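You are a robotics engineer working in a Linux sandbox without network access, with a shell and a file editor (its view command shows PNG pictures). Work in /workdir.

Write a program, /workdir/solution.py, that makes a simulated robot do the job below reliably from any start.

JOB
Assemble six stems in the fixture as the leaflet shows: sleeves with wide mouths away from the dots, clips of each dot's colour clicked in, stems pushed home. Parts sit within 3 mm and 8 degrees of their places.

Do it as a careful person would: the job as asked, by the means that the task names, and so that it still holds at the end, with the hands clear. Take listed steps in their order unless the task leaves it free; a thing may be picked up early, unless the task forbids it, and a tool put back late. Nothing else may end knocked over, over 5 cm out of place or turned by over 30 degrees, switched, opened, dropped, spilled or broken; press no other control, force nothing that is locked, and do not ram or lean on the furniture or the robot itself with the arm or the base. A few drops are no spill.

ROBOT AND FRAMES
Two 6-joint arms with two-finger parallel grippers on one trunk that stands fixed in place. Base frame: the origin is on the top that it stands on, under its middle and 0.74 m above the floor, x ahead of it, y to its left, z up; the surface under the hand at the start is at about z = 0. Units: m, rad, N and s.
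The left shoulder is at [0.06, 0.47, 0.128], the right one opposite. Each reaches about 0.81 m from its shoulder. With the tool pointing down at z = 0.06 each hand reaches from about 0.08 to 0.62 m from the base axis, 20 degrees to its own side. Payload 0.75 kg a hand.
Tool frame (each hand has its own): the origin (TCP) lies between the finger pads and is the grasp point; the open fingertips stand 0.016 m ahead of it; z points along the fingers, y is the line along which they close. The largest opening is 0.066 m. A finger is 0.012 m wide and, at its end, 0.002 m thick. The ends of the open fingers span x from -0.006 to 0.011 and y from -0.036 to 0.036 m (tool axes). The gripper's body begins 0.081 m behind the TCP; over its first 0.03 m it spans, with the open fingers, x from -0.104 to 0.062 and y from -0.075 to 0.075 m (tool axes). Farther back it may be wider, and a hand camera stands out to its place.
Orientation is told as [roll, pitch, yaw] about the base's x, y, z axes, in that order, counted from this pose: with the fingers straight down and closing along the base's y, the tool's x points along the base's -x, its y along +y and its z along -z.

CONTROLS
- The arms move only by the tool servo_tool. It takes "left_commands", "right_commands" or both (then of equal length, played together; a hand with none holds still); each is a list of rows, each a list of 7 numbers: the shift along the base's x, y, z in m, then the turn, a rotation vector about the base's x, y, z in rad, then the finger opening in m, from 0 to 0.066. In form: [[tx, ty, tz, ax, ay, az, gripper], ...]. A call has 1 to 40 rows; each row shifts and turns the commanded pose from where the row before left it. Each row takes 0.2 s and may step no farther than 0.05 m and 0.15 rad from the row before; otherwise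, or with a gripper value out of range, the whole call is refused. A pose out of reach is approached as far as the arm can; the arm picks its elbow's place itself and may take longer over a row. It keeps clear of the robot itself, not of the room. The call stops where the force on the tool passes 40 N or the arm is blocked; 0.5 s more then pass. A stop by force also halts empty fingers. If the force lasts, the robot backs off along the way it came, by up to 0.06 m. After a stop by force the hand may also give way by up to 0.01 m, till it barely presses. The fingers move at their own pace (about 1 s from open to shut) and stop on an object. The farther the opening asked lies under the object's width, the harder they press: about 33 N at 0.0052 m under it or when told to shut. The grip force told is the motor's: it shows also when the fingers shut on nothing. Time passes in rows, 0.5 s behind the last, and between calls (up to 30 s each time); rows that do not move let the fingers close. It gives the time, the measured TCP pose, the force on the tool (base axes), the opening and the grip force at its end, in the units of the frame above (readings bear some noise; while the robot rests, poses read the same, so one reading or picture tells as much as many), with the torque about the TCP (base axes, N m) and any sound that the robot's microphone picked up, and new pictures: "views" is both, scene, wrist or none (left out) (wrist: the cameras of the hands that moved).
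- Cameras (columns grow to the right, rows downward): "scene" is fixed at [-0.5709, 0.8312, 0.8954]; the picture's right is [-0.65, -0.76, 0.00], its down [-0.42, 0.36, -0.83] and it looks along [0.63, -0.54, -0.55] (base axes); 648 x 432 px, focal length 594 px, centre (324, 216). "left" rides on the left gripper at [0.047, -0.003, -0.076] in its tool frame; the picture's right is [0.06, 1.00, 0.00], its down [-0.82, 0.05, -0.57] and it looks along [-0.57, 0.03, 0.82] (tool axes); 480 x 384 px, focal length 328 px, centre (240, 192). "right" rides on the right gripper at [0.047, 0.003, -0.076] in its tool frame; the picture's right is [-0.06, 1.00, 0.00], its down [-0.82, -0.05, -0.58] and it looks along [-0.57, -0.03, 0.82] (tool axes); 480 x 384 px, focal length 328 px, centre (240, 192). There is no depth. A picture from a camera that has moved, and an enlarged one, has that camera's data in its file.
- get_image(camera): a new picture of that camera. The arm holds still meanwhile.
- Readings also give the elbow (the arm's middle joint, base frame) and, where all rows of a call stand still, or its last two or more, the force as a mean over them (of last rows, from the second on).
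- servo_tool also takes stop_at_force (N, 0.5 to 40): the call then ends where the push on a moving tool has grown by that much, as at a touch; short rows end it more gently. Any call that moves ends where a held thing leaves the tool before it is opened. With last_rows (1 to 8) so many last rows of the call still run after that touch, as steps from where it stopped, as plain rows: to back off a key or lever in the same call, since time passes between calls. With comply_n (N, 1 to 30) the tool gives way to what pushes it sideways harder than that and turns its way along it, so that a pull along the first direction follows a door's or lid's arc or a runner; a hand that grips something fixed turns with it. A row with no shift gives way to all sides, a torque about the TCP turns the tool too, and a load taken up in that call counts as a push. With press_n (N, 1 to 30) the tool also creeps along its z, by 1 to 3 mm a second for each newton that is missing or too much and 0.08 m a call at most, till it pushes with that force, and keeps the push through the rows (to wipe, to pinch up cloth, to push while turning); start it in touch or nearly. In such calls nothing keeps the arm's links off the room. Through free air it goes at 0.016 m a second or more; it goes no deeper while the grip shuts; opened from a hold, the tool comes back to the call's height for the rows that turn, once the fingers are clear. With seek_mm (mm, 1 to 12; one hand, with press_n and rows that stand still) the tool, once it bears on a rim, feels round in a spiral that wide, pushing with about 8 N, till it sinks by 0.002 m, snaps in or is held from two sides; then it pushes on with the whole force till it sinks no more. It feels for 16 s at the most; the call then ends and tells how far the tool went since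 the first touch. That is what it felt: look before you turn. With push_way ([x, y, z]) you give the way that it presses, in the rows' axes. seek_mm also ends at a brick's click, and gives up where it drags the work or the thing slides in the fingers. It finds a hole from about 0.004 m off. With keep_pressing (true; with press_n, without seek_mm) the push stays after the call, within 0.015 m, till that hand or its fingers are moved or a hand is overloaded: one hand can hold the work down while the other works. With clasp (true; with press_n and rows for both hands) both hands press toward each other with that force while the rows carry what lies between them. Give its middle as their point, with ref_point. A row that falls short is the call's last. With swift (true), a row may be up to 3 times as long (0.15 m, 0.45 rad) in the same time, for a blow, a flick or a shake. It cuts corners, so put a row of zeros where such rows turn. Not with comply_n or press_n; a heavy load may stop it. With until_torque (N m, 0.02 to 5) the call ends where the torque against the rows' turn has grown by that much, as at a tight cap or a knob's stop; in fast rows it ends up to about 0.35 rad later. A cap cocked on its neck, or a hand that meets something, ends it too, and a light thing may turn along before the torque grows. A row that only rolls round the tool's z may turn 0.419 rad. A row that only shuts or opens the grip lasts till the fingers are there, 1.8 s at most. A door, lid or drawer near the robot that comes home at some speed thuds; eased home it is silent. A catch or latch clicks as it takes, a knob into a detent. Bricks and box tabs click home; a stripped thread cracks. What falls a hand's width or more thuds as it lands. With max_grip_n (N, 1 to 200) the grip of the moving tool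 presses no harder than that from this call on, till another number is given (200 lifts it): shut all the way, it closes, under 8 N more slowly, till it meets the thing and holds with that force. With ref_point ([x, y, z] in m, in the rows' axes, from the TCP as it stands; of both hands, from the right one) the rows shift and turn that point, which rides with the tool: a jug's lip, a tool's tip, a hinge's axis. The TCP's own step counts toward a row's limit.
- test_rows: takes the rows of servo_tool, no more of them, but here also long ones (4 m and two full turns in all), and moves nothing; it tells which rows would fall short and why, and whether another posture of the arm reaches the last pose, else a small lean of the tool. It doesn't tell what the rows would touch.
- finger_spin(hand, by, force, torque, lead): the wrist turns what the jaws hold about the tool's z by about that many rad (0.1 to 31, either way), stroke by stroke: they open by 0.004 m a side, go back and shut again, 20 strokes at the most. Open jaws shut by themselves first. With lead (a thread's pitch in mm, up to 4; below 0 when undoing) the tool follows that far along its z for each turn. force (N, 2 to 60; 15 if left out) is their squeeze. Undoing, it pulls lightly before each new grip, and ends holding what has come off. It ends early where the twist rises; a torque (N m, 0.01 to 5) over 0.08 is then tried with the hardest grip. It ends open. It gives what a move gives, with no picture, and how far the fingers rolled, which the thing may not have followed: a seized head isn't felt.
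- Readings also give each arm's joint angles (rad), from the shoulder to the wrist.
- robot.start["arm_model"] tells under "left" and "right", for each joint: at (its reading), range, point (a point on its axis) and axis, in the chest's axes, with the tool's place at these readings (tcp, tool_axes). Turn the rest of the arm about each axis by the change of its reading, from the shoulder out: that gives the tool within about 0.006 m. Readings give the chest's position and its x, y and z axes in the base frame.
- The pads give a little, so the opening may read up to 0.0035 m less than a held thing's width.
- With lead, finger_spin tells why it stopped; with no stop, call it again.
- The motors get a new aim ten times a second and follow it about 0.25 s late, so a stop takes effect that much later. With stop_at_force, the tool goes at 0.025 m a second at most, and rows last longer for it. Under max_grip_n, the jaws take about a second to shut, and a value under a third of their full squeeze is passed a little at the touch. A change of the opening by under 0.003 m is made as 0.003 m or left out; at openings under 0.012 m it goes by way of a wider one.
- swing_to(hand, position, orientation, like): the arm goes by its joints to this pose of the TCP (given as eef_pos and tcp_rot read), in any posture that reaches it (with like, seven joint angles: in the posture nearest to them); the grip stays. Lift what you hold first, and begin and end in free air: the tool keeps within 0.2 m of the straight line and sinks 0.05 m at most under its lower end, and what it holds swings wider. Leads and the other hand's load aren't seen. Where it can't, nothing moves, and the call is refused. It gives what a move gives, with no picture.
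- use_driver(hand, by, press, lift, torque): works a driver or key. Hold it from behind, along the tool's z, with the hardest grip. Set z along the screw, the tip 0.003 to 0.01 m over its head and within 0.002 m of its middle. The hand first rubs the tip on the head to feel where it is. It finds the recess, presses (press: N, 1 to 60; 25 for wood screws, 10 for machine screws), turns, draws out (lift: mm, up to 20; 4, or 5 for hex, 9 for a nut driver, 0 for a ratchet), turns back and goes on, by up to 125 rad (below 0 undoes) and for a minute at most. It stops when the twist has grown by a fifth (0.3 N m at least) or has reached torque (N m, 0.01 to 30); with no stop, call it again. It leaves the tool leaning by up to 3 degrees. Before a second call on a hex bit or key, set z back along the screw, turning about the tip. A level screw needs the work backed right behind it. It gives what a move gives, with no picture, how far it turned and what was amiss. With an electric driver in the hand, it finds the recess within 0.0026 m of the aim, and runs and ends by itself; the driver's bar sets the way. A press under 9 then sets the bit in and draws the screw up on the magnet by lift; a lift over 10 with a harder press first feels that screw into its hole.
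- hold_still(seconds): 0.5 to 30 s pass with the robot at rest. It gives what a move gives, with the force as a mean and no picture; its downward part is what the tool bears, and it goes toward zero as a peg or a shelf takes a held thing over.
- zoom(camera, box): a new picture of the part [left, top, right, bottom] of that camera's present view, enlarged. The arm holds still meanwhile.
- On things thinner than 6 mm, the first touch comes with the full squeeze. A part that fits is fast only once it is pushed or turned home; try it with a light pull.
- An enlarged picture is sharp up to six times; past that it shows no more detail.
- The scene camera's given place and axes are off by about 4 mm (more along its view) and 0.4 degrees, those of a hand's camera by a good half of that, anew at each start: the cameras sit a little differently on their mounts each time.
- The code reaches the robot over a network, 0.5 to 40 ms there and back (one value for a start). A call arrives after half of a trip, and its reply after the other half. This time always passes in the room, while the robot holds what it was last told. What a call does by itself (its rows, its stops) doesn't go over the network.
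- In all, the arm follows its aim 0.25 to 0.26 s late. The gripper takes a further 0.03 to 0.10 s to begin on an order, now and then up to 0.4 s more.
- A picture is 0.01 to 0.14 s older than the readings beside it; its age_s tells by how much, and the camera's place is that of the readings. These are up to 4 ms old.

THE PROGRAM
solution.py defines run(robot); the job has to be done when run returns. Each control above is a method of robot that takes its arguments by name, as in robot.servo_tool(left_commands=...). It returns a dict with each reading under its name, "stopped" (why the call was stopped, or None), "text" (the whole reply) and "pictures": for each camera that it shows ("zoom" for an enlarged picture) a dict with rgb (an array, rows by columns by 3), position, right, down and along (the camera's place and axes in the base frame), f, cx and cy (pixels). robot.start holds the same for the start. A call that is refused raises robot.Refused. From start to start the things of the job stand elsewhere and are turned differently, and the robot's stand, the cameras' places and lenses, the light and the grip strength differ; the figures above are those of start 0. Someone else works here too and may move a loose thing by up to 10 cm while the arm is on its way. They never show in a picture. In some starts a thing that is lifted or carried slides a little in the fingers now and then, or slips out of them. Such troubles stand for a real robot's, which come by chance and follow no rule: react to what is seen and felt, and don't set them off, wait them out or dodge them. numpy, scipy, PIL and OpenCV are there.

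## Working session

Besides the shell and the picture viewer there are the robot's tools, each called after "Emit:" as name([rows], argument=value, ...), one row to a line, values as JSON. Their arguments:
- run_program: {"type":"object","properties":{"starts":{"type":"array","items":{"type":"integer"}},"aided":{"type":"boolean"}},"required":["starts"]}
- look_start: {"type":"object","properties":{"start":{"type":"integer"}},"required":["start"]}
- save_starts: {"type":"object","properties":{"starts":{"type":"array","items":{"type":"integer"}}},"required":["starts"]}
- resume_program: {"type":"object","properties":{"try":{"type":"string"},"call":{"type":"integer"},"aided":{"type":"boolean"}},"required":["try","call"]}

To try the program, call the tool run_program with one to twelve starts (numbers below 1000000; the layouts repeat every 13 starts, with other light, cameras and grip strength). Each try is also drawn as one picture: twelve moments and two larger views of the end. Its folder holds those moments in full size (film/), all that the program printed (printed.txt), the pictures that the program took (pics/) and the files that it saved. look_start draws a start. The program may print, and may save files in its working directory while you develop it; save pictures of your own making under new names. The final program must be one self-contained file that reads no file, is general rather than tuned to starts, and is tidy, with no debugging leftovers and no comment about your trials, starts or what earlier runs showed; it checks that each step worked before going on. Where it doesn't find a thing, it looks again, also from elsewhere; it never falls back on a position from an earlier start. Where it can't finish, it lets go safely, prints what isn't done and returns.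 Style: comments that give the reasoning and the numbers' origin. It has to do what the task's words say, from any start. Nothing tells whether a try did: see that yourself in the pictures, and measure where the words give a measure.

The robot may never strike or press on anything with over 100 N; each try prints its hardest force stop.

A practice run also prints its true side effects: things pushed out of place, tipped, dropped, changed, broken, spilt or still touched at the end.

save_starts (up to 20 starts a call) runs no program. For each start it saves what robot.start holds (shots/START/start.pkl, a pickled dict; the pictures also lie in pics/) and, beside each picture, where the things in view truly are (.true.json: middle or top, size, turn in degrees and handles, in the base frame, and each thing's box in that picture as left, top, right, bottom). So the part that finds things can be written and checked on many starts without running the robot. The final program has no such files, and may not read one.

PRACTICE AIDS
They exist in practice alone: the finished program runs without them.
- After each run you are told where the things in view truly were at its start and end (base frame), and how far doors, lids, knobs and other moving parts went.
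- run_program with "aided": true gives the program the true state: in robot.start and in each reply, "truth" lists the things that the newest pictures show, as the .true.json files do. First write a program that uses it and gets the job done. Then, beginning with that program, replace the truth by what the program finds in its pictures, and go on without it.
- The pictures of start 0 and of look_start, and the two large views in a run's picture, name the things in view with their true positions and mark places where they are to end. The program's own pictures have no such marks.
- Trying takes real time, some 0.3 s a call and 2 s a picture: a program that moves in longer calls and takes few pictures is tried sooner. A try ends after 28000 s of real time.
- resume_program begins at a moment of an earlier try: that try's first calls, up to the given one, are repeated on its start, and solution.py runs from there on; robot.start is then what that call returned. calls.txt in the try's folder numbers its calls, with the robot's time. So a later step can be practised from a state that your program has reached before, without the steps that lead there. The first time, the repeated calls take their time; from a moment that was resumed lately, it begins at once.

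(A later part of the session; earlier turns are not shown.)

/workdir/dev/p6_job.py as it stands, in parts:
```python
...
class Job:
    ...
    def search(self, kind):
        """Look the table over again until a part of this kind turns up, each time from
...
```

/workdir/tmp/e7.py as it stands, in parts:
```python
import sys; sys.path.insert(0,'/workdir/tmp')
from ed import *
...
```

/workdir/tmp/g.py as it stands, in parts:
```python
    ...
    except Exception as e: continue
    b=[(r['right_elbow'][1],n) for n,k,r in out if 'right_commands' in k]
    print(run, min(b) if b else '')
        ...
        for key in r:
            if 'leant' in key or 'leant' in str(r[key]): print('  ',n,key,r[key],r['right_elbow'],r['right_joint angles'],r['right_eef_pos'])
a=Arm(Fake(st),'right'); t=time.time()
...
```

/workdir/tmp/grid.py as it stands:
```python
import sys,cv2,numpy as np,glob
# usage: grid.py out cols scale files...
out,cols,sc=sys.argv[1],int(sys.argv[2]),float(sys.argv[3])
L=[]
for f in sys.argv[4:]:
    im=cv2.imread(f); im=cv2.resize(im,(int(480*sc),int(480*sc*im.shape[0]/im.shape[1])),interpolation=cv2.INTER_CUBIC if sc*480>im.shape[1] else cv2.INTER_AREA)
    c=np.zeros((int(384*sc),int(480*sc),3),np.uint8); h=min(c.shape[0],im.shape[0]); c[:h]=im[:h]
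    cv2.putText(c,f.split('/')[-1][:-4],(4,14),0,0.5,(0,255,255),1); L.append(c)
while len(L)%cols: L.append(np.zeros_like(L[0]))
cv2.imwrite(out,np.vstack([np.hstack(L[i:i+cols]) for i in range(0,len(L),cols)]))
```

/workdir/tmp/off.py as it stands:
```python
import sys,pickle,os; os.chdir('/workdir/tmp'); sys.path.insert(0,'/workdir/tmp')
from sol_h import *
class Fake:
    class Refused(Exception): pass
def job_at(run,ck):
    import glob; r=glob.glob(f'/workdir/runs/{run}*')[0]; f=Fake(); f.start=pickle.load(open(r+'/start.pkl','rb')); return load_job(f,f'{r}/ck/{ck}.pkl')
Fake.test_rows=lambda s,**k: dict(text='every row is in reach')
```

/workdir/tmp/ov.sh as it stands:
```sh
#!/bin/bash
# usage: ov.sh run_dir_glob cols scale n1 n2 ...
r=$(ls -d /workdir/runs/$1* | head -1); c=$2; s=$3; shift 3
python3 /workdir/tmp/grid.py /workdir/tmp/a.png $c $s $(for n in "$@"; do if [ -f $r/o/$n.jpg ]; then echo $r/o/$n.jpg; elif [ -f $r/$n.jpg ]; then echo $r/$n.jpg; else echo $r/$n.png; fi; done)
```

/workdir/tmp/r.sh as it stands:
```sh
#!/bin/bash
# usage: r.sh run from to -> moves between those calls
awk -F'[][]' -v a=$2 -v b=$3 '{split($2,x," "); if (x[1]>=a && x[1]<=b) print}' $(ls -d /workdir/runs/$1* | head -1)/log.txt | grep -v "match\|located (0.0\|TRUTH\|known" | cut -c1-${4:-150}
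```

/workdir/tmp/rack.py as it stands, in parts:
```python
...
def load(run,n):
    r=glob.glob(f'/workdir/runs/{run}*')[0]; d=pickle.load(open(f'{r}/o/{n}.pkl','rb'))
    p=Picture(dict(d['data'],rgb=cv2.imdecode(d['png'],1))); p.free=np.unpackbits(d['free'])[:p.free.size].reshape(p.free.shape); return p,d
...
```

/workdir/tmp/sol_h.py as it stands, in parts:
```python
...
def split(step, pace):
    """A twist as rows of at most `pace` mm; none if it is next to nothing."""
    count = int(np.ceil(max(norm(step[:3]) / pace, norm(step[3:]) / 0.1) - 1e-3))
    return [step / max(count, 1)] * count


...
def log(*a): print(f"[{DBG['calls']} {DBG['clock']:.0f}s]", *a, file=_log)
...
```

```bash
cd /workdir && tmp/r.sh 045_start133 513 528 200; grep TRUTH runs/045_start133/log.txt | head -1 | cut -c1-900
```

```text
[513 797s]   r 2 [-1.6 -2.6 -9. ] g0  -> [436.3  -8.1  77.5] F [-0.9, -0.6, 16.8] w0.0 {'heard': 'snap'}
[513 797s]   lean [-0. -0. -4.] (70.9,0.5,59.5|-0.8,25.3,-89.8)
[514 798s]   r 4 [ 7.4  8.9 69.3] g0  -> [436.7  -7.5  98.8] F [0.9, 0.0, -3.0] w0.0 
[514 798s]   go (70.9,0.5,84.5|-0.8,25.3,-89.8) off [ 0.6  0.6 -3.8]
[514 798s] CHECKPOINT clip5 514
[514 798s] STEP clip 5 real 1515s
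[514 798s]  CHOSE ('red clip', '(-239.4,-235.3,20.0|0.0,0.0,-70.0)', 'right', 3.3, '(0.0,-0.3,-2.0|-10.0,0.0,0.0)', 'SHUNT')
[515 802s]   r 11 [-301.8 -224.7    5.1] g66  -> [ 135.5 -227.7  127.3] F [3.4, 4.3, 0.0] w66.0 
[515 802s]   go (-227.8,-231.1,90.0|-10.0,0.0,-70.0) off [-3.5  3.7 18.3]
[516 802s]   located (-239.8,-239.5,20.0|-0.2,-0.1,-69.6) score 0.75 hand (-231.3,-227.3,108.3|-9.4,1.4,-69.6)
[517 804s]   r 3 [ -3.1  -8.4 -67.1] g66  -> [ 132.1 -238.3   65.8] F [1.1, 0.8, 2.2] w66.0 
[517 804s]   go (-235.2,-237.8,47.6|-10.0,0.0,-69.6) off [ 0.1 -1.3 -0.5]
[518 804s]   located (-239.9,-239.5,19.9|0.7,-0.2,-68.5) score 0.74 hand (-235.1,-239.1,47.5|-10.5,-0.2,-69.2)
[519 806s]   r 2 [ -2.6   0.6 -13.7] g18  -> [ 130.9 -238.7   50.1] F [-0.6, 0.3, 2.7] w18.6 
[519 806s]   go (-237.6,-238.6,33.8|-10.0,0.0,-68.5) off [ 1.3 -1.  -2. ]
[520 806s]   r 2 [-2.4  0.6 -4.9] g18  -> [ 128.6 -236.9   45.5] F [0.6, 0.4, 2.4] w18.6 
[520 806s]   go (-238.8,-239.0,26.9|-10.0,0.0,-68.5) off [0.2 1.3 0.3]
[521 808s]   r 3 [-1.5 -1.7 -9.2] g18  -> [ 126.6 -237.7   36.4] F [-0.1, 1.4, 3.0] w18.6 
[521 808s]   go (-240.2,-239.6,18.0|-10.0,0.0,-68.5) off [-0.5  0.9  0.1]
[522 809s]   r 1 [0. 0. 0.] g0  -> [ 126.4 -237.9   36. ] F [-0.6, -1.3, 2.4] w10.7 
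[523 810s]   r 3 [ 2.7  6.4 24.7] g0  -> [ 127.  -235.6   54.1] F [0.0, -0.2, -4.3] w10.7 
[523 810s]   go (-240.9,-239.0,33.7|-10.2,-0.2,-68.3) off [0.7 2.6 2. ]
[524 812s]   r 4 [10.3  2.5 54.5] g0  -> [ 135.  -232.5  110. ] F [-0.4, -0.5, -0.7] w0.0 {'stopped': 'stopped in row 4 (right hand): the held thing left the tool; the commanded pose is now the measur
[524 812s] MISHAP the red clip has slipped out
[526 813s]   r 1 [0. 0. 0.] g0  -> [ 135.  -232.5  110. ] F [-0.2, -1.1, 0.2] w0.0 
[526 813s]   go (-232.0,-232.8,91.3|-10.1,0.3,-68.4) off [0. 0. 0.]
[527 820s]   r 34 [127.   -4.6  62.4] g66  -> [ 259.  -236.6  169.6] F [-4.0, -2.2, -0.7] w65.8 
[527 820s]   go (-101.1,-241.4,156.5|0.0,0.0,180.0) off [-0.1  2.2 -5.2]
[528 820s]  CHOSE None
[525 812s] TRUTH [('gresle', [389, 2, 43], -90.0, 0), ('oraste', [246, -31, 40], -90.0, 0), ('gresle', [246, 1, 43], -90.0, 0), ('oraste', [106, 294, 6], -112.0, 1), ('gresle', [437, 2, 43], -90.0, 0), ('oraste', [325, 276, 6], -88.0, 1), ('gresle', [341, 2, 43], -90.0, 0), ('oraste', [380, 224, 6], -85.0, 1), ('gresle', [485, 2, 43], -90.0, 0), ('oraste', [447, 331, 6], -94.0, 1), ('gresle', [293, 1, 43], -90.0, 0), ('redcli', [246, -2, 55], -89.0, 0), ('blucli', [293, -2, 55], -89.0, 0), ('grecli', [437, -1, 55], -92.0, 0), ('blucli', [389, -1, 55], -90.0, 0), ('grecli', [341, -1, 55], -90.0, 0)]
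```

```bash
cd /workdir && cat > tmp/slips.py <<'EOF'
import re,glob,ast
for f in sorted(glob.glob('/workdir/runs/0[2-4]*/log.txt')):
    L=open(f).read().split('\n')
    for i,l in enumerate(L):
        if 'MISHAP' in l and 'slipped' in l:
            mv=[x for x in L[max(0,i-6):i] if ' -> [' in x][-2:]
            ch=[x for x in L[:i] if 'CHOSE' in x]
            nx=[x for x in L[i:] if 'CHOSE' in x][:1]
            print(f.split('/')[-2], l[:60]); 
            if 'clip' in l:
                print('    ', ch[-1][:140] if ch else '')
                for m in mv: print('    ', m[:130])
                print('    ', nx[0][:100] if nx else '')
EOF
python3 tmp/slips.py; grep -n "max_grip" dev/*.py | head; grep -n "tips\[:, 2\]" dev_043/p5_plan.py
```

```text
034_start1 [430 598s] MISHAP the green clip has slipped out
     [419 578s]  CHOSE ('green clip', '(-22.0,-2.9,63.1|0.9,1.4,-94.3)', 'left', 0.3, '(0.7,-0.0,-1.3|0.0,8.0,180.0)', 'square')
     [429 596s]   l 3 [ 2.4 -3.6 33.9] g0  -> [343.    9.5  87.5] F [-0.3, -0.7, -3.7] w9.9 
     [430 598s]   l 2 [ 2.8  4.  14.9] g0  -> [342.2  10.7 102.9] F [-1.8, 3.1, -0.5] w0.0 {'stopped': 'stopped in row 2 (left hand): t
     [436 603s]  CHOSE ('green clip', '(-129.7,-337.6,20.0|0.0,0.0,-93.6)', 'right', 0.0, '(0.0,0.0,-2.0|
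042_start107 [1048 1397s] MISHAP the stem has slipped out
043_start120 [281 489s] MISHAP the sleeve has slipped out
043_start123 [121 266s] MISHAP the sleeve has slipped out
045_start126 [592 863s] MISHAP the stem has slipped out
045_start133 [524 812s] MISHAP the red clip has slipped out
     [514 798s]  CHOSE ('red clip', '(-239.4,-235.3,20.0|0.0,0.0,-70.0)', 'right', 3.3, '(0.0,-0.3,-2.0|-10.0,0.0,0.0)', 'SHUNT')
     [523 810s]   r 3 [ 2.7  6.4 24.7] g0  -> [ 127.  -235.6   54.1] F [0.0, -0.2, -4.3] w10.7 
     [524 812s]   r 4 [10.3  2.5 54.5] g0  -> [ 135.  -232.5  110. ] F [-0.4, -0.5, -0.7] w0.0 {'stopped': 'stopped in row 4 (right han
     [528 820s]  CHOSE None
045_start137 [627 896s] MISHAP the stem has slipped out
249:            if part.floor is None or (tips[:, 2].min() > -1 and clearance(tips, self.neighbours(part)).min() > 2):
```

```bash
cd /workdir && for r in 045_start129:340:347 045_start129:570:590 045_start132:497:512; do IFS=: read a b c <<<"$r"; echo "== $a"; tmp/r.sh $a $b $c 215; done; grep "sleeve5\|SHUNT" runs/043_start121/log.txt | cut -c1-160 | head
```

```text
== 045_start129
[340 588s]   r 2 [-2.3  4.4 -8.6] g42  -> [ 306.9 -366.8   26.9] F [1.4, -0.6, 2.6] w42.1 
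[340 588s]   go (-65.8,-361.5,9.0|-0.0,30.0,-69.1) off [-0.8 -0.3 -0. ]
[341 589s]   r 1 [0. 0. 0.] g0  -> [ 306.7 -366.3   26.4] F [3.3, -1.9, 4.3] w28.1 
[342 590s]   r 3 [ 6.2  0.3 23.3] g0  -> [ 308.3 -365.3   43.7] F [-2.4, -0.9, -2.5] w15.9 {'stopped': 'stopped in row 3 (right hand): the held thing left the tool; the commanded pose is now the measured one'}
[342 590s] MISHAP the right arm was stopped
[344 592s]   r 5 [ 16.1 -36.7  68.6] g0  -> [ 322.6 -401.1  105.2] F [0.1, 0.0, -3.7] w15.7 
[344 592s]   go (-52.2,-395.2,90.0|1.2,30.2,-67.9) off [ 1.9 -0.1 -2.7]
[345 595s]   r 11 [159.1 324.2  -9.9] g0  -> [484.6 -80.4  93.7] F [-12.3, -8.3, -1.6] w15.7 
[345 595s]   go (115.2,-66.1,88.0|0.0,24.2,-90.0) off [ 2.2 -2.3 -8.8]
[346 595s] MISHAP the sleeve has turned in the fingers
== 045_start129
[570 857s]   located (-236.1,-177.4,20.0|0.3,0.0,-74.3) score 0.64 hand (-234.4,-191.0,45.7|-0.7,29.4,-74.4)
[571 858s]   r 2 [ -0.5   8.7 -11.3] g24  -> [ 135.1 -194.3   46.5] F [0.5, 0.3, 2.1] w23.5 
[571 858s]   go (-234.6,-182.7,34.4|0.0,30.0,-74.3) off [ 0.4  0.3 -2.4]
[572 859s]   r 1 [-1.3  3.2 -3.6] g24  -> [ 134.1 -191.    42.9] F [0.4, -0.4, 3.0] w23.5 
[572 859s]   go (-235.6,-179.3,28.3|0.0,30.0,-74.3) off [ 0.4 -0.   0. ]
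[573 860s]   r 3 [ 1.6 10.  -3.3] g24  -> [ 133.7 -186.    35.8] F [-1.3, -4.7, 2.4] w23.5 
[573 860s]   go (-236.8,-175.0,20.5|0.0,30.0,-74.3) off [1.2 0.3 0.5]
[574 861s]   r 1 [0. 0. 0.] g0  -> [ 133.6 -185.6   35.8] F [-0.9, -2.6, 1.5] w10.0 
[575 862s]   r 3 [ 2.2 -0.  22.3] g0  -> [ 132.8 -185.9   53.3] F [-0.5, -0.1, -5.4] w10.0 
[575 862s]   go (-235.7,-174.2,37.0|0.0,30.0,-74.2) off [-1.1  0.7  2. ]
[576 864s]   r 5 [  8.6 -31.1  51. ] g0  -> [ 140.8 -214.7   98.5] F [0.9, 3.2, 1.0] w10.0 {'stopped': 'stopped in row 5 (right hand): the arm was blocked (upper arm on something outside); the commanded pose is now 
[576 864s] MISHAP the right arm was stopped
[578 865s]   r 2 [ 3.3 -1.5 10.8] g0  -> [ 137.2 -219.    96.7] F [4.9, 12.7, -11.8] w10.0 {'the right upper arm leant on something, up to 22 N': '', 'hardest press of base, trunk or arm so far': '38 N', 'text': ['t
[578 865s]   go (-228.2,-204.5,90.0|-0.3,30.2,-74.3) off [-4.9 -1.4 -7.7]
[579 866s]   r 1 [ 1.4 -4.1  7.6] g0  -> [ 133.7 -224.3   96. ] F [-3.3, -3.6, -0.4] w10.0 {'stopped': 'stopped in row 1 (right hand): the arm was blocked (upper arm on something outside); the commanded pose is now 
[579 866s] MISHAP the right arm was stopped
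[581 868s]   r 2 [ 4.2 -2.8 13.9] g0  -> [ 132.9 -225.8  100.7] F [5.8, 10.9, -10.6] w10.0 {'the right upper arm leant on something, up to 30 N': '', 'hardest press of base, trunk or arm so far': '52 N', 'text': ['t
[581 868s]   go (-235.1,-215.7,90.0|-3.2,28.0,-74.5) off [-3.   2.8 -4.4]
[582 870s]   r 6 [43.9 60.7 -0.1] g0  -> [ 182.2 -166.7  111.9] F [-1.6, -5.1, -1.9] w10.0 {'the right upper arm leant on something, up to 36 N': '', 'hardest press of base, trunk or arm so far': '52 N', 'text': ['t
[582 870s]   go (-192.1,-153.9,88.2|0.1,-0.0,-81.4) off [ 3.3 -1.4  5.7]
[583 872s]   r 7 [  35.3 -107.1   -2.2] g0  -> [ 219.4 -268.1  108.2] F [4.3, 3.2, 0.2] w10.0 {'hardest press of base, trunk or arm so far': '52 N', 'text': ['hardest press of base, trunk or arm so far: 52 N']}
[583 872s]   go (-153.0,-260.2,90.0|0.0,30.0,-72.0) off [2.5 1.8 2. ]
[584 874s]   r 5 [-16.6  37.9 -75.4] g0  -> [ 202.2 -232.6   35.9] F [1.0, -0.2, 2.9] w10.0 {'hardest press of base, trunk or arm so far': '52 N', 'text': ['hardest press of base, trunk or arm so far: 52 N']}
[584 874s]   go (-165.2,-222.7,21.8|0.0,30.0,-72.0) off [-2.8 -1.5 -2.6]
[585 875s]   r 3 [ 4.6 14.8 -2.8] g0  -> [ 204.  -220.9   30.7] F [-3.4, -3.9, 0.1] w10.0 {'hardest press of base, trunk or arm so far': '52 N', 'text': ['hardest press of base, trunk or arm so far: 52 N']}
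[585 875s]   go (-168.3,-213.1,13.0|0.0,30.0,-72.0) off [2.3 0.7 1.1]
[586 876s]   r 3 [-7.1 -4.5 -9.5] g0  -> [ 201.6 -221.5   24.5] F [0.4, 0.1, 4.0] w10.0 {'hardest press of base, trunk or arm so far': '52 N', 'text': ['hardest press of base, trunk or arm so far: 52 N']}
[586 876s]   go (-168.3,-213.1,8.0|0.0,30.0,-72.0) off [-0.3 -0.1 -0.3]
[587 877s]   r 1 [ 0.3  0.3 -2.7] g0  -> [ 202.5 -221.1   22.7] F [2.0, -1.6, 6.7] w10.0 {'hardest press of base, trunk or arm so far': '52 N', 'text': ['hardest press of base, trunk or arm so far: 52 N']}
[587 877s]   go (-168.3,-213.1,5.0|-0.2,30.0,-72.0) off [0.7 0.2 0.9]
[588 877s]   r 1 [3.8 2.2 5. ] g0  -> [ 202.5 -221.1   22.7] F [0.1, 0.2, -0.9] w10.0 {'hardest press of base, trunk or arm so far': '52 N', 'text': ['hardest press of base, trunk or arm so far: 52 N']}
[589 878s]   r 1 [0. 0. 0.] g24  -> [ 202.6 -221.5   22.5] F [0.6, 0.3, -3.3] w24.0 {'hardest press of base, trunk or arm so far': '52 N', 'text': ['hardest press of base, trunk or arm so far: 52 N']}
[590 880s]   r 4 [  8.3 -13.5  30.1] g24  -> [ 206.1 -235.1   49.9] F [-1.4, 1.3, -4.7] w24.0 {'hardest press of base, trunk or arm so far': '52 N', 'text': ['hardest press of base, trunk or arm so far: 52 N']}
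[590 880s]   go (-162.9,-227.6,31.8|-0.0,29.9,-72.1) off [-1.   1.5  1.7]
[590 880s]  CHOSE ('red clip', '(-167.4,-215.9,3.5|0.0,0.0,-72.0)', 'right', 0.0, '(-2.5,0.0,0.5|0.0,30.0,0.0)', 'square')
== 045_start132
[497 754s]   r 4 [ 6.2  9.6 63.9] g0  -> [388.8  -3.9  95.7] F [1.0, 0.7, -4.1] w0.0 
[497 754s]   go (71.5,-0.5,84.1|-6.0,16.1,-90.9) off [ 1.1  1.6 -3. ]
[497 754s] CHECKPOINT clip5 497
[497 754s] STEP clip 5 real 1385s
[497 754s]  CHOSE ('red clip', '(-110.9,-243.7,12.0|0.0,0.0,-89.8)', 'right', 11.3, '(0.0,0.0,-2.0|0.0,0.0,90.0)', 'SHUNT')
[498 758s]   r 14 [-186.7 -239.1    5. ] g66  -> [ 208.3 -241.8  122.3] F [3.9, 4.4, 0.1] w66.0 
[498 758s]   go (-110.9,-243.7,90.0|0.0,0.0,0.2) off [ 2.2 -1.4 16.8]
[499 758s]   located (-105.7,-238.3,12.1|-0.2,-0.0,-92.0) score 0.74 hand (-108.8,-245.2,106.3|0.7,2.8,0.1)
[500 761s]   r 3 [  2.8   7.2 -72.4] g66  -> [ 210.1 -235.    54.6] F [1.8, 0.3, 3.4] w66.0 
[500 761s]   go (-105.7,-238.3,40.0|0.0,0.0,-2.0) off [-0.4  0.3 -1.6]
[501 761s]   located (-104.8,-238.9,12.1|-0.0,0.2,-91.0) score 0.66 hand (-106.3,-238.0,37.3|-0.6,0.1,-2.0)
[502 762s]   r 3 [  2.9  -2.1 -11.2] g33  -> [ 211.1 -235.5   43.4] F [-0.3, 0.3, 2.8] w33.0 
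[502 762s]   go (-104.8,-238.9,26.0|0.0,0.0,-1.0) off [-0.5  0.6  0.2]
[503 763s]   r 1 [ 0.5 -0.7 -7.1] g33  -> [ 212.3 -236.3   35.7] F [-0.4, 1.3, 2.5] w33.0 
[503 763s]   go (-104.8,-238.9,19.0|0.0,0.0,-1.0) off [ 0.7 -0.1 -0.5]
[504 764s]   r 3 [-2.2  1.  -8.4] g33  -> [ 211.8 -236.1   31.2] F [0.0, -2.1, 17.4] w32.1 
[504 764s]   go (-104.8,-238.9,10.0|0.0,0.0,-1.0) off [0.2 0.2 4. ]
[505 765s]   r 2 [-0.2 -0.2 -4. ] g33  -> [ 212.3 -235.8   31.1] F [-2.2, -3.5, 29.5] w33.0 
[505 765s]   go (-104.8,-238.9,10.0|0.1,0.0,-1.0) off [0.7 0.5 3.9]
[506 767s]   r 2 [-1.  -0.4 -3.9] g33  -> [ 212.4 -234.6   31.6] F [1.3, -0.5, 4.0] w33.5 {'stopped': 'stopped in row 2 (right hand): the force on the tool passed its limit at 40 N (the readings are from after the s
[506 767s] MISHAP the right arm was stopped
[508 768s]   r 5 [ 1.5  2.9 80.5] g33  -> [ 212.4 -232.5  105.4] F [-1.2, 0.0, -4.0] w33.0 
[508 768s]   go (-104.3,-237.9,90.0|0.7,-0.3,-1.0) off [ 0.5  2.4 -1.1]
[509 772s]   r 14 [ 2.1 78.  97. ] g66  -> [ 216.7 -154.4  205.7] F [-1.5, -3.9, -2.2] w66.0 
[509 772s]   go (-98.3,-153.8,195.4|0.0,15.0,-90.0) off [ 1.8  2.1 -4.8]
[511 772s]  CHOSE ('red clip', '(-107.8,-237.4,20.0|0.0,0.0,-91.6)', 'right', 7.0, '(-1.4,0.0,-0.6|0.0,-16.0,180.0)', 'square')
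[512 779s]   r 24 [ -10.8  -95.9 -130.6] g66  -> [ 204.4 -245.2   78.6] F [1.9, 4.4, 1.1] w66.0 
[512 779s]   go (-108.1,-246.2,55.0|0.0,-16.0,88.4) off [-1.4 -0.8  6.9]
[296 522s] CHECKPOINT sleeve5 296
[296 522s]  CHOSE ('sleeve', '(-315.2,-279.6,12.5|0.0,0.0,95.2)', 'right', 15.9, '(1.6,-1.0,1.0|45.0,0.0,0.0)', 'SHUNT')
[318 560s]  CHOSE ('sleeve', '(-55.3,-298.9,13.2|-42.0,0.0,68.0)', 'right', 5.7, '(0.3,-0.4,-0.6|-33.9,12.5,-8.3)', 'SHUNT')
[397 654s]  CHOSE ('green clip', '(-143.7,-368.7,20.0|0.0,0.0,-92.3)', 'right', 5.7, '(2.3,-0.0,0.3|0.0,28.0,180.0)', 'SHUNT')
[478 740s]  CHOSE ('green clip', '(-140.7,-333.3,20.0|0.0,0.0,-92.0)', 'right', 2.3, '(2.3,-0.0,0.3|0.0,28.0,180.0)', 'SHUNT')
[777 1099s]  CHOSE ('stem', '(-110.8,291.0,5.5|0.0,0.0,-90.8)', 'left', 1.7, '(-14.1,0.0,-2.7|0.0,15.0,0.0)', 'SHUNT')
```

```bash
cd /workdir && cat > tmp/rawq.py <<'EOF'
import pickle,sys,glob,numpy as np
def raws(run):
    f=open(glob.glob(f'/workdir/runs/{run}*/raw.pkl')[0],'rb')
    while True:
        try: yield pickle.load(f)
        except EOFError: return
if __name__=='__main__':
    a,b=int(sys.argv[2]),int(sys.argv[3])
    for n,k,r in raws(sys.argv[1]):
        if a<=n<=b:
            h='left' if 'left_commands' in k else 'right'
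            print(n,h,r[h+'_joint angles'],r[h+'_elbow'],r[h+'_eef_pos'],r['stopped'] and r['stopped'][:90])
EOF
python3 tmp/rawq.py 045_start129 568 584; cat runs/045_start129/printed.txt | tail -5; grep -l "leant on" runs/0[34]*/log.txt; grep -h -o "'text': \[[^]]*\]" runs/045_start129/log.txt | sort | uniq -c | head; ls runs/045_start129/film
```

```text
569 right [0.993, -0.241, 0.0, 2.539, 0.724, 0.674, 1.655] [0.0531, -0.4808, 0.4341] [0.1353, -0.2034, 0.06] None
571 right [1.014, -0.178, 0.0, 2.546, 0.808, 0.602, 1.583] [0.0629, -0.4649, 0.4339] [0.1351, -0.1943, 0.0465] None
572 right [1.026, -0.161, 0.0, 2.552, 0.846, 0.576, 1.546] [0.0661, -0.461, 0.4337] [0.1341, -0.191, 0.0429] None
573 right [1.037, -0.122, 0.0, 2.543, 0.876, 0.555, 1.517] [0.071, -0.451, 0.4329] [0.1337, -0.186, 0.0358] None
574 right [1.038, -0.122, 0.0, 2.543, 0.878, 0.555, 1.515] [0.071, -0.451, 0.4329] [0.1336, -0.1856, 0.0358] None
575 right [1.038, -0.182, 0.0, 2.522, 0.794, 0.609, 1.614] [0.062, -0.4658, 0.4339] [0.1328, -0.1859, 0.0533] None
576 right [0.935, -0.368, 0.0, 2.496, 0.627, 0.833, 1.747] [0.029, -0.5119, 0.429] [0.1408, -0.2147, 0.0985] stopped in row 5 (right hand): the arm was blocked (upper arm on something outside); the c
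578 right [0.934, -0.368, 0.0, 2.496, 0.614, 0.859, 1.754] [0.029, -0.5119, 0.429] [0.1372, -0.219, 0.0967] None
579 right [0.934, -0.368, 0.0, 2.494, 0.595, 0.892, 1.772] [0.029, -0.5119, 0.429] [0.1337, -0.2243, 0.096] stopped in row 1 (right hand): the arm was blocked (upper arm on something outside); the c
581 right [0.922, -0.368, 0.0, 2.475, 0.59, 0.937, 1.768] [0.0279, -0.5121, 0.4291] [0.1329, -0.2258, 0.1007] None
582 right [1.183, -0.002, 0.0, 1.972, 0.007, 1.213, 2.512] [0.0821, -0.415, 0.428] [0.1822, -0.1667, 0.1119] None
583 right [0.478, -0.29, 0.0, 2.405, 0.642, 1.086, 1.319] [0.034, -0.483, 0.4329] [0.2194, -0.2681, 0.1082] None
584 right [0.648, -0.075, 0.0, 2.503, 0.84, 0.773, 1.178] [0.089, -0.4479, 0.432] [0.2022, -0.2326, 0.0359] None
Bay 6: the sleeve has turned in the fingers.
Bay 2: the clip has not clicked in.
Bay 6: the right arm was stopped.
Bay 6: the right arm was stopped.
All six stems are assembled.
runs/034_start1/log.txt
runs/034_start3/log.txt
runs/034_start4/log.txt
runs/034_start8/log.txt
runs/040_start12/log.txt
runs/045_start129/log.txt
runs/045_start137/log.txt
    292 'text': ['hardest press of base, trunk or arm so far: 52 N']
      1 'text': ['the right upper arm leant on something, up to 14 N']
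      1 'text': ['the right upper arm leant on something, up to 22 N', 'hardest press of base, trunk or arm so far: 38 N']
      1 'text': ['the right upper arm leant on something, up to 30 N', 'hardest press of base, trunk or arm so far: 52 N']
      1 'text': ['the right upper arm leant on something, up to 36 N', 'hardest press of base, trunk or arm so far: 52 N']
      1 'text': ['the right upper arm leant on something, up to 38 N', 'hardest press of base, trunk or arm so far: 38 N']
      1 'text': ['the right upper arm leant on something, up to 4 N']
      1 'text': ['the right upper arm leant on something, up to 54 N', 'hardest press of base, trunk or arm so far: 52 N']
00_0s.png
01_47s.png
02_117s.png
03_172s.png
04_276s.png
05_379s.png
06_529s.png
07_662s.png
08_864s.png
09_965s.png
10_1127s.png
11_1233s.png
```

View /workdir/runs/045_start129/scene577.jpg

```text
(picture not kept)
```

```bash
cd /workdir && cat > tmp/lean.py <<'EOF'
import sys; sys.path.insert(0,'/workdir/tmp')
from rawq import *
import re
best=[]
for d in sorted(glob.glob('/workdir/runs/0[34]*/raw.pkl')):
    run=d.split('/')[-2]
    try: m=re.search(r'PREPARED \w+ \d+ \(([^)]*)\)',open(d.replace('raw.pkl','log.txt')).read()).group(1)
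    except Exception: continue
    lo=None
    for n,k,r in raws(run):
        h='left' if 'left_commands' in k else 'right'
        ks=[x for x in r if 'leant' in x]
        if ks: print(run,n,m,ks[0][4:],r[h+'_joint angles'][:4],r[h+'_elbow'])
        elif h=='right':
            e=r['right_elbow']
            if lo is None or e[1]<lo[0][1]: lo=(e,n,r['right_joint angles'][:4])
    best.append((lo[0][1],run,m,lo))
for b in sorted(best)[:14]: print(b[1:])
EOF
python3 tmp/lean.py
```

```text
034_start1 651 367.8,0.1,0.3|-0.0,0.0,-0.1 right upper arm leant on something, up to 7 N [1.077, -0.115, 0.0, 1.789] [0.0719, -0.4482, 0.433]
034_start1 968 367.8,0.1,0.3|-0.0,0.0,-0.1 right upper arm leant on something, up to 12 N [1.084, -0.11, 0.0, 1.782] [0.072, -0.4469, 0.4329]
034_start1 1125 367.8,0.1,0.3|-0.0,0.0,-0.1 right upper arm leant on something, up to 14 N [1.079, -0.108, 0.0, 1.789] [0.0731, -0.446, 0.4332]
034_start1 1282 367.8,0.1,0.3|-0.0,0.0,-0.1 right upper arm leant on something, up to 15 N [1.08, -0.112, 0.0, 1.789] [0.0721, -0.4471, 0.433]
034_start1 1441 367.8,0.1,0.3|-0.0,0.0,-0.1 right upper arm leant on something, up to 25 N [1.084, -0.113, 0.0, 1.789] [0.0722, -0.448, 0.4332]
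034_start1 1598 367.8,0.1,0.3|-0.0,0.0,-0.1 right upper arm leant on something, up to 20 N [1.079, -0.11, 0.0, 1.787] [0.0721, -0.4469, 0.433]
034_start1 1755 367.8,0.1,0.3|-0.0,0.0,-0.1 right upper arm leant on something, up to 12 N [1.082, -0.117, 0.0, 1.798] [0.071, -0.4491, 0.4331]
034_start1 1915 367.8,0.1,0.3|-0.0,0.0,-0.1 right upper arm leant on something, up to 14 N [1.079, -0.112, 0.0, 1.787] [0.072, -0.4468, 0.433]
034_start1 2073 367.8,0.1,0.3|-0.0,0.0,-0.1 right upper arm leant on something, up to 19 N [1.079, -0.108, 0.0, 1.782] [0.0732, -0.4461, 0.4329]
034_start1 2232 367.8,0.1,0.3|-0.0,0.0,-0.1 right upper arm leant on something, up to 14 N [1.077, -0.11, 0.0, 1.785] [0.0722, -0.447, 0.4327]
034_start1 2390 367.8,0.1,0.3|-0.0,0.0,-0.1 right upper arm leant on something, up to 20 N [1.079, -0.112, 0.0, 1.792] [0.0722, -0.4469, 0.4331]
034_start1 2546 367.8,0.1,0.3|-0.0,0.0,-0.1 right upper arm leant on something, up to 15 N [1.082, -0.105, 0.0, 1.787] [0.0728, -0.4448, 0.4329]
034_start1 2705 367.8,0.1,0.3|-0.0,0.0,-0.1 right upper arm leant on something, up to 20 N [1.079, -0.112, 0.0, 1.787] [0.0721, -0.447, 0.433]
034_start1 3019 367.8,0.1,0.3|-0.0,0.0,-0.1 right upper arm leant on something, up to 14 N [1.073, -0.11, 0.0, 1.791] [0.0731, -0.4471, 0.4329]
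034_start3 380 366.0,-1.8,0.2|0.0,0.0,-0.0 right upper arm leant on something, up to 37 N [0.464, -0.55, 0.0, 2.503] [-0.0351, -0.517, 0.415]
034_start3 383 366.0,-1.8,0.2|0.0,0.0,-0.0 right upper arm leant on something, up to 36 N [0.449, -0.562, 0.0, 2.548] [-0.0389, -0.5182, 0.4139]
034_start3 386 366.0,-1.8,0.2|0.0,0.0,-0.0 right upper arm leant on something, up to 47 N [0.426, -0.583, 0.0, 2.59] [-0.0448, -0.5178, 0.4109]
034_start3 388 366.0,-1.8,0.2|0.0,0.0,-0.0 right upper arm leant on something, up to 18 N [0.408, -0.6, 0.0, 2.557] [-0.0501, -0.5182, 0.4092]
034_start3 389 366.0,-1.8,0.2|0.0,0.0,-0.0 right upper arm leant on something, up to 45 N [0.408, -0.6, 0.0, 2.601] [-0.051, -0.5181, 0.4092]
034_start3 393 366.0,-1.8,0.2|0.0,0.0,-0.0 right upper arm leant on something, up to 32 N [0.454, -0.555, 0.0, 2.67] [-0.037, -0.5169, 0.4141]
034_start3 395 366.0,-1.8,0.2|0.0,0.0,-0.0 right upper arm leant on something, up to 6 N [0.356, -0.635, 0.0, 2.587] [-0.0619, -0.5161, 0.4051]
034_start3 396 366.0,-1.8,0.2|0.0,0.0,-0.0 right upper arm leant on something, up to 45 N [0.374, -0.642, 0.0, 2.604] [-0.0631, -0.518, 0.404]
034_start4 317 302.6,2.3,0.5|-0.0,0.0,0.2 right upper arm leant on something, up to 15 N [1.319, -0.391, 0.0, 2.52] [0.0448, -0.5281, 0.4281]
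034_start4 318 302.6,2.3,0.5|-0.0,0.0,0.2 right upper arm leant on something, up to 16 N [0.796, -0.115, 0.0, 2.131] [0.0769, -0.4519, 0.433]
034_start8 474 314.5,1.8,0.6|-0.0,0.0,0.0 right upper arm leant on something, up to 7 N [1.112, -0.124, 0.0, 1.805] [0.0702, -0.4501, 0.433]
034_start8 634 314.5,1.8,0.6|-0.0,0.0,0.0 right upper arm leant on something, up to 5 N [1.115, -0.119, 0.0, 1.806] [0.07, -0.4492, 0.4329]
034_start8 1111 314.5,1.8,0.6|-0.0,0.0,0.0 right upper arm leant on something, up to 8 N [1.114, -0.12, 0.0, 1.805] [0.07, -0.4489, 0.4331]
040_start12 696 367.6,6.5,0.7|0.0,0.0,1.6 right upper arm leant on something, up to 29 N [0.929, -0.37, 0.0, 2.485] [0.028, -0.5122, 0.4291]
040_start12 697 367.6,6.5,0.7|0.0,0.0,1.6 right upper arm leant on something, up to 32 N [0.581, 0.63, 0.0, 1.166] [0.248, -0.346, 0.335]
045_start129 444 366.6,6.7,0.5|0.0,0.0,1.8 right upper arm leant on something, up to 14 N [0.374, -0.579, 0.0, 2.524] [-0.047, -0.5121, 0.412]
045_start129 446 366.6,6.7,0.5|0.0,0.0,1.8 right upper arm leant on something, up to 4 N [0.445, -0.401, 0.0, 2.672] [0.004, -0.497, 0.4271]
045_start129 576 366.6,6.7,0.5|0.0,0.0,1.8 right upper arm leant on something, up to 38 N [0.935, -0.368, 0.0, 2.496] [0.029, -0.5119, 0.429]
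045_start129 578 366.6,6.7,0.5|0.0,0.0,1.8 right upper arm leant on something, up to 22 N [0.934, -0.368, 0.0, 2.496] [0.029, -0.5119, 0.429]
045_start129 579 366.6,6.7,0.5|0.0,0.0,1.8 right upper arm leant on something, up to 54 N [0.934, -0.368, 0.0, 2.494] [0.029, -0.5119, 0.429]
045_start129 581 366.6,6.7,0.5|0.0,0.0,1.8 right upper arm leant on something, up to 30 N [0.922, -0.368, 0.0, 2.475] [0.0279, -0.5121, 0.4291]
045_start129 582 366.6,6.7,0.5|0.0,0.0,1.8 right upper arm leant on something, up to 36 N [1.183, -0.002, 0.0, 1.972] [0.0821, -0.415, 0.428]
045_start137 469 317.6,-4.4,0.8|-0.0,0.0,-0.8 right upper arm leant on something, up to 10 N [0.297, -0.747, 0.0, 2.615] [-0.0931, -0.517, 0.3888]
045_start137 471 317.6,-4.4,0.8|-0.0,0.0,-0.8 right upper arm leant on something, up to 9 N [0.269, -0.222, 0.0, 2.241] [0.0519, -0.4721, 0.4341]
('034_start4', '302.6,2.3,0.5|-0.0,0.0,0.2', ([-0.1179, -0.5249, 0.371], 383, [0.302, -0.85, 0.0, 2.686]))
('034_start3', '366.0,-1.8,0.2|0.0,0.0,-0.0', ([-0.0389, -0.5182, 0.4139], 385, [0.449, -0.562, 0.0, 2.548]))
('030_start5', '314.6,4.0,0.5|-0.0,-0.0,-0.2', ([-0.0429, -0.5142, 0.4132], 458, [0.405, -0.571, 0.0, 2.536]))
('037_start2', '312.3,2.0,0.7|-0.0,-0.0,-0.1', ([0.0211, -0.5131, 0.428], 539, [0.84, -0.386, 0.0, 2.417]))
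('045_start132', '311.4,2.5,0.7|-0.0,-0.0,-0.1', ([-0.0669, -0.5131, 0.403], 394, [0.323, -0.651, 0.0, 2.588]))
('039_start7', '319.0,-4.8,0.8|-0.0,-0.0,-1.0', ([-0.048, -0.5129, 0.4111], 399, [0.379, -0.586, 0.0, 2.752]))
('043_start119', '311.8,1.7,0.5|-0.0,-0.0,-0.1', ([-0.063, -0.511, 0.405], 390, [0.321, -0.632, 0.0, 2.585]))
('042_start106', '311.0,1.9,0.8|-0.0,-0.0,-0.2', ([0.025, -0.5099, 0.429], 523, [0.86, -0.37, 0.0, 2.405]))
('043_start116', '367.3,4.7,0.4|0.0,0.1,1.8', ([-0.047, -0.5091, 0.4121], 392, [0.347, -0.578, 0.0, 2.522]))
('030_start8', '314.4,0.4,0.7|-0.0,-0.0,0.3', ([-0.0431, -0.5089, 0.4128], 29, [0.358, -0.565, 0.0, 1.911]))
('034_start8', '314.5,1.8,0.6|-0.0,0.0,0.0', ([-0.0441, -0.5089, 0.413], 29, [0.361, -0.565, 0.0, 1.923]))
('034_start1', '367.8,0.1,0.3|-0.0,0.0,-0.1', ([-0.042, -0.5088, 0.4139], 29, [0.365, -0.559, 0.0, 1.915]))
('039_start10', '354.6,5.8,0.4|0.0,0.0,0.9', ([-0.08, -0.5081, 0.397], 381, [0.267, -0.691, 0.0, 2.555]))
('043_start123', '310.5,-5.9,0.9|-0.0,0.0,-0.4', ([-0.0469, -0.5081, 0.4121], 491, [0.339, -0.578, 0.0, 2.473]))
```

```bash
cd /workdir && tmp/r.sh 045_start129 431 446 160 | grep -v "^.*located" | cut -c1-150; echo; tmp/r.sh 045_start137 466 472 150
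```

```text
[431 700s]   r 3 [ -0.9  -0.6 -16.8] g0  -> [297.8 -15.5  74.6] F [0.1, 1.7, 2.6] w10.3 
[431 700s]   go (-71.5,-3.9,54.2|-1.0,0.6,-90.5) off [-0.7 -0.7  1.9]
[432 701s]   r 1 [-0.8  2.3 11.6] g0  -> [297.5 -15.5  74.5] F [-0.7, 0.7, -2.6] w10.3 
[433 702s]   r 1 [0. 0. 0.] g24  -> [297.3 -15.2  74.6] F [3.8, 7.0, -0.3] w24.3 
[434 703s]   r 2 [ 0.9  1.9 22.5] g24  -> [297.  -14.9  89.8] F [1.2, 0.6, -4.1] w24.3 
[434 703s]   go (-72.4,-4.4,70.1|-1.3,0.6,-90.7) off [-0.7  0.5  1.2]
[436 705s]   r 1 [0. 0. 0.] g0  -> [297.6 -14.6  93.4] F [-0.5, -2.1, -3.1] w0.0 
[437 706s]   r 3 [ -1.5  -2.  -23.4] g0  -> [298.2 -13.   85.9] F [0.3, 1.3, 2.0] w0.0 
[437 706s]   go (-72.2,-2.9,64.7|-1.4,0.6,-90.6) off [0.7 1.1 2.6]
[438 707s]   r 1 [-0.7 -1.  -3.5] g0  -> [297.1 -14.7  80.6] F [1.7, 3.8, 2.9] w0.0 
[438 707s]   go (-72.2,-2.9,63.7|-1.4,0.5,-90.6) off [-0.5 -0.7 -1.7]
[439 707s]   r 1 [ 0.4  0.6 -3.3] g0  -> [297.2 -13.9  79.7] F [-0.1, 1.6, 2.6] w0.0 
[439 707s]   go (-72.2,-2.9,58.7|-1.4,0.7,-90.6) off [-0.3  0.1  2.4]
[440 708s]   r 1 [-0.6 -1.4 -6.1] g0  -> [297.3 -14.1  78.9] F [-0.4, -1.0, 6.5] w0.0 
[440 708s]   lean [-0. -0. -4.] (-72.4,-3.0,60.3|-1.3,0.8,-90.7)
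[441 709s]   r 1 [-0.6 -1.5 -6. ] g0  -> [297.3 -14.1  78.7] F [-2.0, -3.5, 11.3] w0.0 
[441 709s]   lean [-0. -0. -4.] (-72.4,-2.9,60.1|-1.3,0.8,-90.7)
[442 710s]   r 1 [-0.6 -1.5 -6.1] g0  -> [297.4 -14.4  77.5] F [-0.3, -0.8, 15.3] w0.0 {'heard': 'snap'}
[442 710s]   lean [-0. -0. -4.] (-72.3,-3.3,58.9|-1.3,0.6,-90.5)
[443 711s]   r 4 [ 4.2  7.7 59.1] g0  -> [297.9 -14.2 101.4] F [0.1, -0.2, -4.7] w0.0 
[443 711s]   go (-72.3,-3.3,83.9|-1.3,0.6,-90.5) off [ 0.4  0.1 -1.2]
[443 711s] CHECKPOINT clip2 443
[443 711s] STEP clip 2 real 1483s
[443 711s]  CHOSE ('green clip', '(-208.8,-285.7,20.0|0.0,0.0,-74.0)', 'right', 5.7, '(-2.5,0.0,0.5|0.0,-30.0,180.0)', 'square')
[444 719s]   r 31 [-129.7 -314.3    4.1] g66  -> [ 170.5 -322.7  128.1] F [6.8, 3.5, 0.2] w65.6 {'the right upper arm leant on something, up to 14 N':
[444 719s]   go (-198.4,-321.9,90.0|-0.0,-30.0,106.0) off [ 0.6  3.2 18.5]
[446 720s]   r 3 [ -2.2  22.2 -65.5] g66  -> [ 168.9 -302.4   63.8] F [0.7, -0.5, 3.4] w65.6 {'the right upper arm leant on something, up to 4 N': '',
[446 720s]   go (-200.1,-298.4,46.5|0.0,-30.0,107.4) off [ 0.4 -0.9 -2.8]

[466 705s]   r 1 [-0.9 -1.6 -6.8] g0  -> [334.5   2.3  74.9] F [-2.5, -5.0, 13.1] w0.0 {'heard': 'snap'}
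[466 705s]   lean [-0. -0. -4.] (22.5,-3.1,58.3|-2.4,-0.3,89.5)
[467 706s]   r 4 [ 4.4  7.7 62.2] g0  -> [335.5   5.2 102.4] F [-2.0, -0.9, -3.1] w0.0 
[467 706s]   go (22.5,-3.1,83.3|-2.4,-0.3,89.5) off [1.1 2.7 2.5]
[467 706s] CHECKPOINT clip4 467
[467 706s] STEP clip 4 real 1333s
[467 706s]  CHOSE ('green clip', '(-119.6,-356.1,20.0|0.0,0.0,-96.6)', 'right', 4.2, '(-1.4,0.0,-0.6|0.0,-16.0,180.0)', 'square')
[468 712s]   r 11 [ -22.3 -400.    -2.3] g66  -> [ 317.6 -391.3  120.1] F [5.9, 2.2, 1.0] w65.9 
[468 712s]   go (-1.6,-399.0,88.1|0.1,-0.0,65.7) off [ 4.8 -0.1 14.9]
[469 714s]   r 5 [-125.8   24.2  -10.2] g66  -> [ 190.3 -369.   111.9] F [10.5, 1.9, 0.0] w65.9 {'the right upper arm leant on something, up to 10 N':
[469 714s]   go (-121.8,-374.8,90.0|0.0,-16.0,83.4) off [-2.   0.1  1.9]
[470 714s]   located (-120.7,-357.8,20.0|-0.4,-0.0,-97.7) score 0.71 hand (-123.8,-374.7,92.0|-0.1,-16.0,83.5)
[470 714s]  CHOSE ('green clip', '(-120.7,-357.8,20.0|0.0,0.0,-97.7)', 'right', 2.3, '(2.3,-0.0,0.3|0.0,28.0,180.0)', 'SHUNT')
[471 717s]   r 6 [126.  -22.7  -6.1] g66  -> [ 310.2 -390.3  104.1] F [-5.3, -0.6, -2.4] w65.9 {'the right upper arm leant on something, up to 9 N': '
[471 717s]   go (-1.6,-398.9,88.0|0.1,-0.0,65.7) off [-2.7  0.5 -0.6]
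[472 719s]   r 7 [-122.3   85.3   -6. ] g66  -> [ 192.2 -309.1   98.3] F [-1.8, -4.6, -0.3] w65.9 
[472 719s]   go (-116.1,-323.5,90.0|-0.0,28.0,82.3) off [ 1.4  1.  -1.3]
```

```bash
cd /workdir && grep -n "match other" runs/045_start132/log.txt | head -20 | cut -c1-130; grep PREPARED runs/045_start*/log.txt | grep -o "start[0-9]*\|('\(re\|gr\|bl\)', [-0-9]*, [-0-9]*, [0-9]*" | tr '\n' ' ' | sed 's/start/\nstart/g' | cut -c1-200; cat tmp/rack.py
```

```text
5:[3 2s]    match other pic3 score 0.98 n 106 d [ 0.  -1.2 -1.7  0.   0.2 -0.1] wh 1.00 m 101 0.39s
6:[4 2s]    match other pic4 score 0.96 n 106 d [ 1.5 -1.4  1.7  0.2  0.1  0.1] wh 1.00 m 97.2 0.54s
100:[18 31s]    match other pic18 score 0.84 n 152 d [-1.5 -0.7 -0.3 -0.  -0.  -0.8] wh 1.00 m 106 0.28s
105:[19 31s]    match other pic18 score 0.84 n 152 d [-1.5 -0.7 -0.3 -0.  -0.  -0.8] wh 1.00 m 106 0.58s
110:[20 31s]    match other pic18 score 0.84 n 152 d [-1.5 -0.7 -0.3 -0.  -0.  -0.8] wh 1.00 m 106 0.48s
115:[21 31s]    match other pic18 score 0.84 n 152 d [-1.5 -0.7 -0.3 -0.  -0.  -0.8] wh 1.00 m 106 0.45s
120:[22 31s]    match other pic18 score 0.84 n 152 d [-1.5 -0.7 -0.3 -0.  -0.  -0.8] wh 1.00 m 106 0.38s
125:[23 31s]    match other pic18 score 0.84 n 152 d [-1.5 -0.7 -0.3 -0.  -0.  -0.8] wh 1.00 m 106 0.46s
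360:[35 88s]    match other pic35 score 0.81 n 86 d [ 4.2  0.  -0.9  0.1  0.1 -0.7] wh 0.57 m 56.7 0.12s
365:[36 88s]    match other pic35 score 0.81 n 86 d [ 4.2  0.  -0.9  0.1  0.1 -0.7] wh 0.57 m 56.7 0.07s
370:[37 88s]    match other pic35 score 0.81 n 86 d [ 4.2  0.  -0.9  0.1  0.1 -0.7] wh 0.57 m 56.7 0.22s
442:[40 100s]    match other pic40 score 0.64 n 68 d [-27.7  -3.5   0.3   0.    0.1  -0.3] wh 0.45 m 27.5 0.20s
467:[41 100s]    match other pic40 score 0.64 n 68 d [-27.7  -3.5   0.3   0.    0.1  -0.3] wh 0.45 m 27.5 0.13s
472:[42 100s]    match other pic40 score 0.64 n 68 d [-27.7  -3.5   0.3   0.    0.1  -0.3] wh 0.45 m 27.5 0.25s
1916:[510 772s]    match other pic510 score 0.88 n 150 d [ 0.5 -1.7 -0.6  0.  -0.1 -0.9] wh 1.00 m 117 0.45s

start126 ('gr', -117, -362, 20 ('bl', -113, -287, 20 ('gr', -117, -327, 20 ('re', -112, -213, 20 ('re', -110, -175, 20 ('bl', -114, -250, 20 
start127 ('re', -210, -208, 20 ('re', -203, -246, 20 ('bl', -197, -282, 20 ('bl', -189, -319, 20 ('gr', -179, -395, 20 ('gr', -185, -364, 20 
start128 ('re', -114, -223, 20 ('re', -114, -261, 20 ('gr', -112, -375, 20 ('gr', -111, -412, 20 ('bl', -112, -336, 20 ('bl', -113, -299, 20 ('re', 362, -18, 4 ('gr', 361, -67, 4 ('bl', 360, -115, 4 
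start129 ('re', -235, -175, 20 ('gr', -198, -322, 20 ('gr', -209, -286, 20 ('bl', -220, -249, 20 ('bl', -231, -213, 20 ('re', -250, -140, 20 
start130 ('bl', -113, -240, 20 ('bl', -115, -277, 20 ('gr', -122, -354, 20 ('gr', -120, -316, 20 ('re', -112, -204, 20 ('re', -109, -167, 20 
start131 ('bl', -124, -260, 20 ('gr', -130, -338, 20 ('gr', -132, -375, 20 ('bl', -129, -300, 20 ('re', -124, -186, 20 ('re', -125, -222, 20 
start132 ('re', -105, -199, 20 ('gr', -107, -389, 20 ('gr', -107, -351, 20 ('bl', -106, -313, 20 ('bl', -109, -278, 20 ('re', -111, -244, 12 
start133 ('bl', -223, -271, 20 ('gr', -187, -380, 20 ('re', -252, -200, 20 ('re', -239, -235, 20 ('gr', -200, -339, 20 ('bl', -214, -307, 20 
start134 ('re', -133, -180, 20 ('gr', -147, -369, 20 ('re', -135, -219, 20 ('gr', -140, -333, 20 ('bl', -137, -257, 20 ('bl', -139, -295, 20 
start135 ('re', -131, -202, 20 ('gr', -158, -352, 20 ('gr', -151, -314, 20 ('bl', -138, -239, 20 ('bl', -144, -277, 20 ('re', -130, -168, 20 
start136 ('re', -100, -193, 20 ('gr', -96, -344, 20 ('gr', -97, -306, 20 ('re', -103, -155, 20 ('bl', -101, -268, 20 ('bl', -101, -231, 20 
start137 ('gr', -123, -393, 20 ('bl', -115, -318, 20 ('gr', -120, -356, 20 ('bl', -114, -283, 20 ('re', -109, -246, 20 ('re', -105, -208, 20 
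from off import *
import glob
def rack_shape(w=3.7,l=115,h=8.0):
    shape = Shape("wood")
    for (x, y, z0, z1) in ((115, 25, 0, h), (l, w, h, 16)):
        shape.box((-x, -y, z0), (x, y, z1))
        shape.chain([(-x, -y, z1), (x, -y, z1), (x, y, z1), (-x, y, z1)], [30, int(y/2)+1] * 2)
    return shape
def load(run,n):
    r=glob.glob(f'/workdir/runs/{run}*')[0]; d=pickle.load(open(f'{r}/o/{n}.pkl','rb'))
    p=Picture(dict(d['data'],rgb=cv2.imdecode(d['png'],1))); p.free=np.unpackbits(d['free'])[:p.free.size].reshape(p.free.shape); return p,d
if __name__=='__main__':
    DBG['save']=False
    T=[]
    for n in (483,495,506,520):
        p,d=load('043_start125',n); a=d['arm']; cam=a['hand']@a['mount']
        g=shift(221-313.3,-291,0)@turn(z=(-82 if n>490 else -87)*DEG) if n>490 else shift(212-313.3,-293,0)@turn(z=-87*DEG)
        for w,l in ((3,115),(3.5,115),(4,115),(4.5,115),(3.5,112),(3.5,110)):
            m=Match(p,rack_shape(w,l),inv(cam)@g,np.diag(spread(5,5,1,.3,.3,1.5)**2)); print(n,w,l,round(m.score,2),m.seen,fmt(cam@m.pose))
        m=Match(p,rack_shape(3.5,115),inv(cam)@g,np.diag(spread(5,5,1,.3,.3,1.5)**2)); px=m._view(m.pose)[0]; im=cv2.convertScaleAbs(p.rgb,alpha=1.3)
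        for u in px[p.shows(px)].round().astype(int): im[u[1]-1:u[1]+1,u[0]-1:u[0]+1]=(0,0,255)
        T.append(im[:300,60:420,::-1])
    cv2.imwrite('/workdir/tmp/a.png',cv2.resize(np.hstack(T[:3]),None,fx=1.3,fy=1.3))
```

```bash
cd /workdir && tmp/ov.sh 045_start132 2 0.6 35 40; sed -n '442,476p' runs/045_start132/log.txt | grep -v "match clip" | cut -c1-200
```

```text
[40 100s]    match other pic40 score 0.64 n 68 d [-27.7  -3.5   0.3   0.    0.1  -0.3] wh 0.45 m 27.5 0.20s
[41 100s]    match other pic40 score 0.64 n 68 d [-27.7  -3.5   0.3   0.    0.1  -0.3] wh 0.45 m 27.5 0.13s
[42 100s]    match other pic40 score 0.64 n 68 d [-27.7  -3.5   0.3   0.    0.1  -0.3] wh 0.45 m 27.5 0.25s
```

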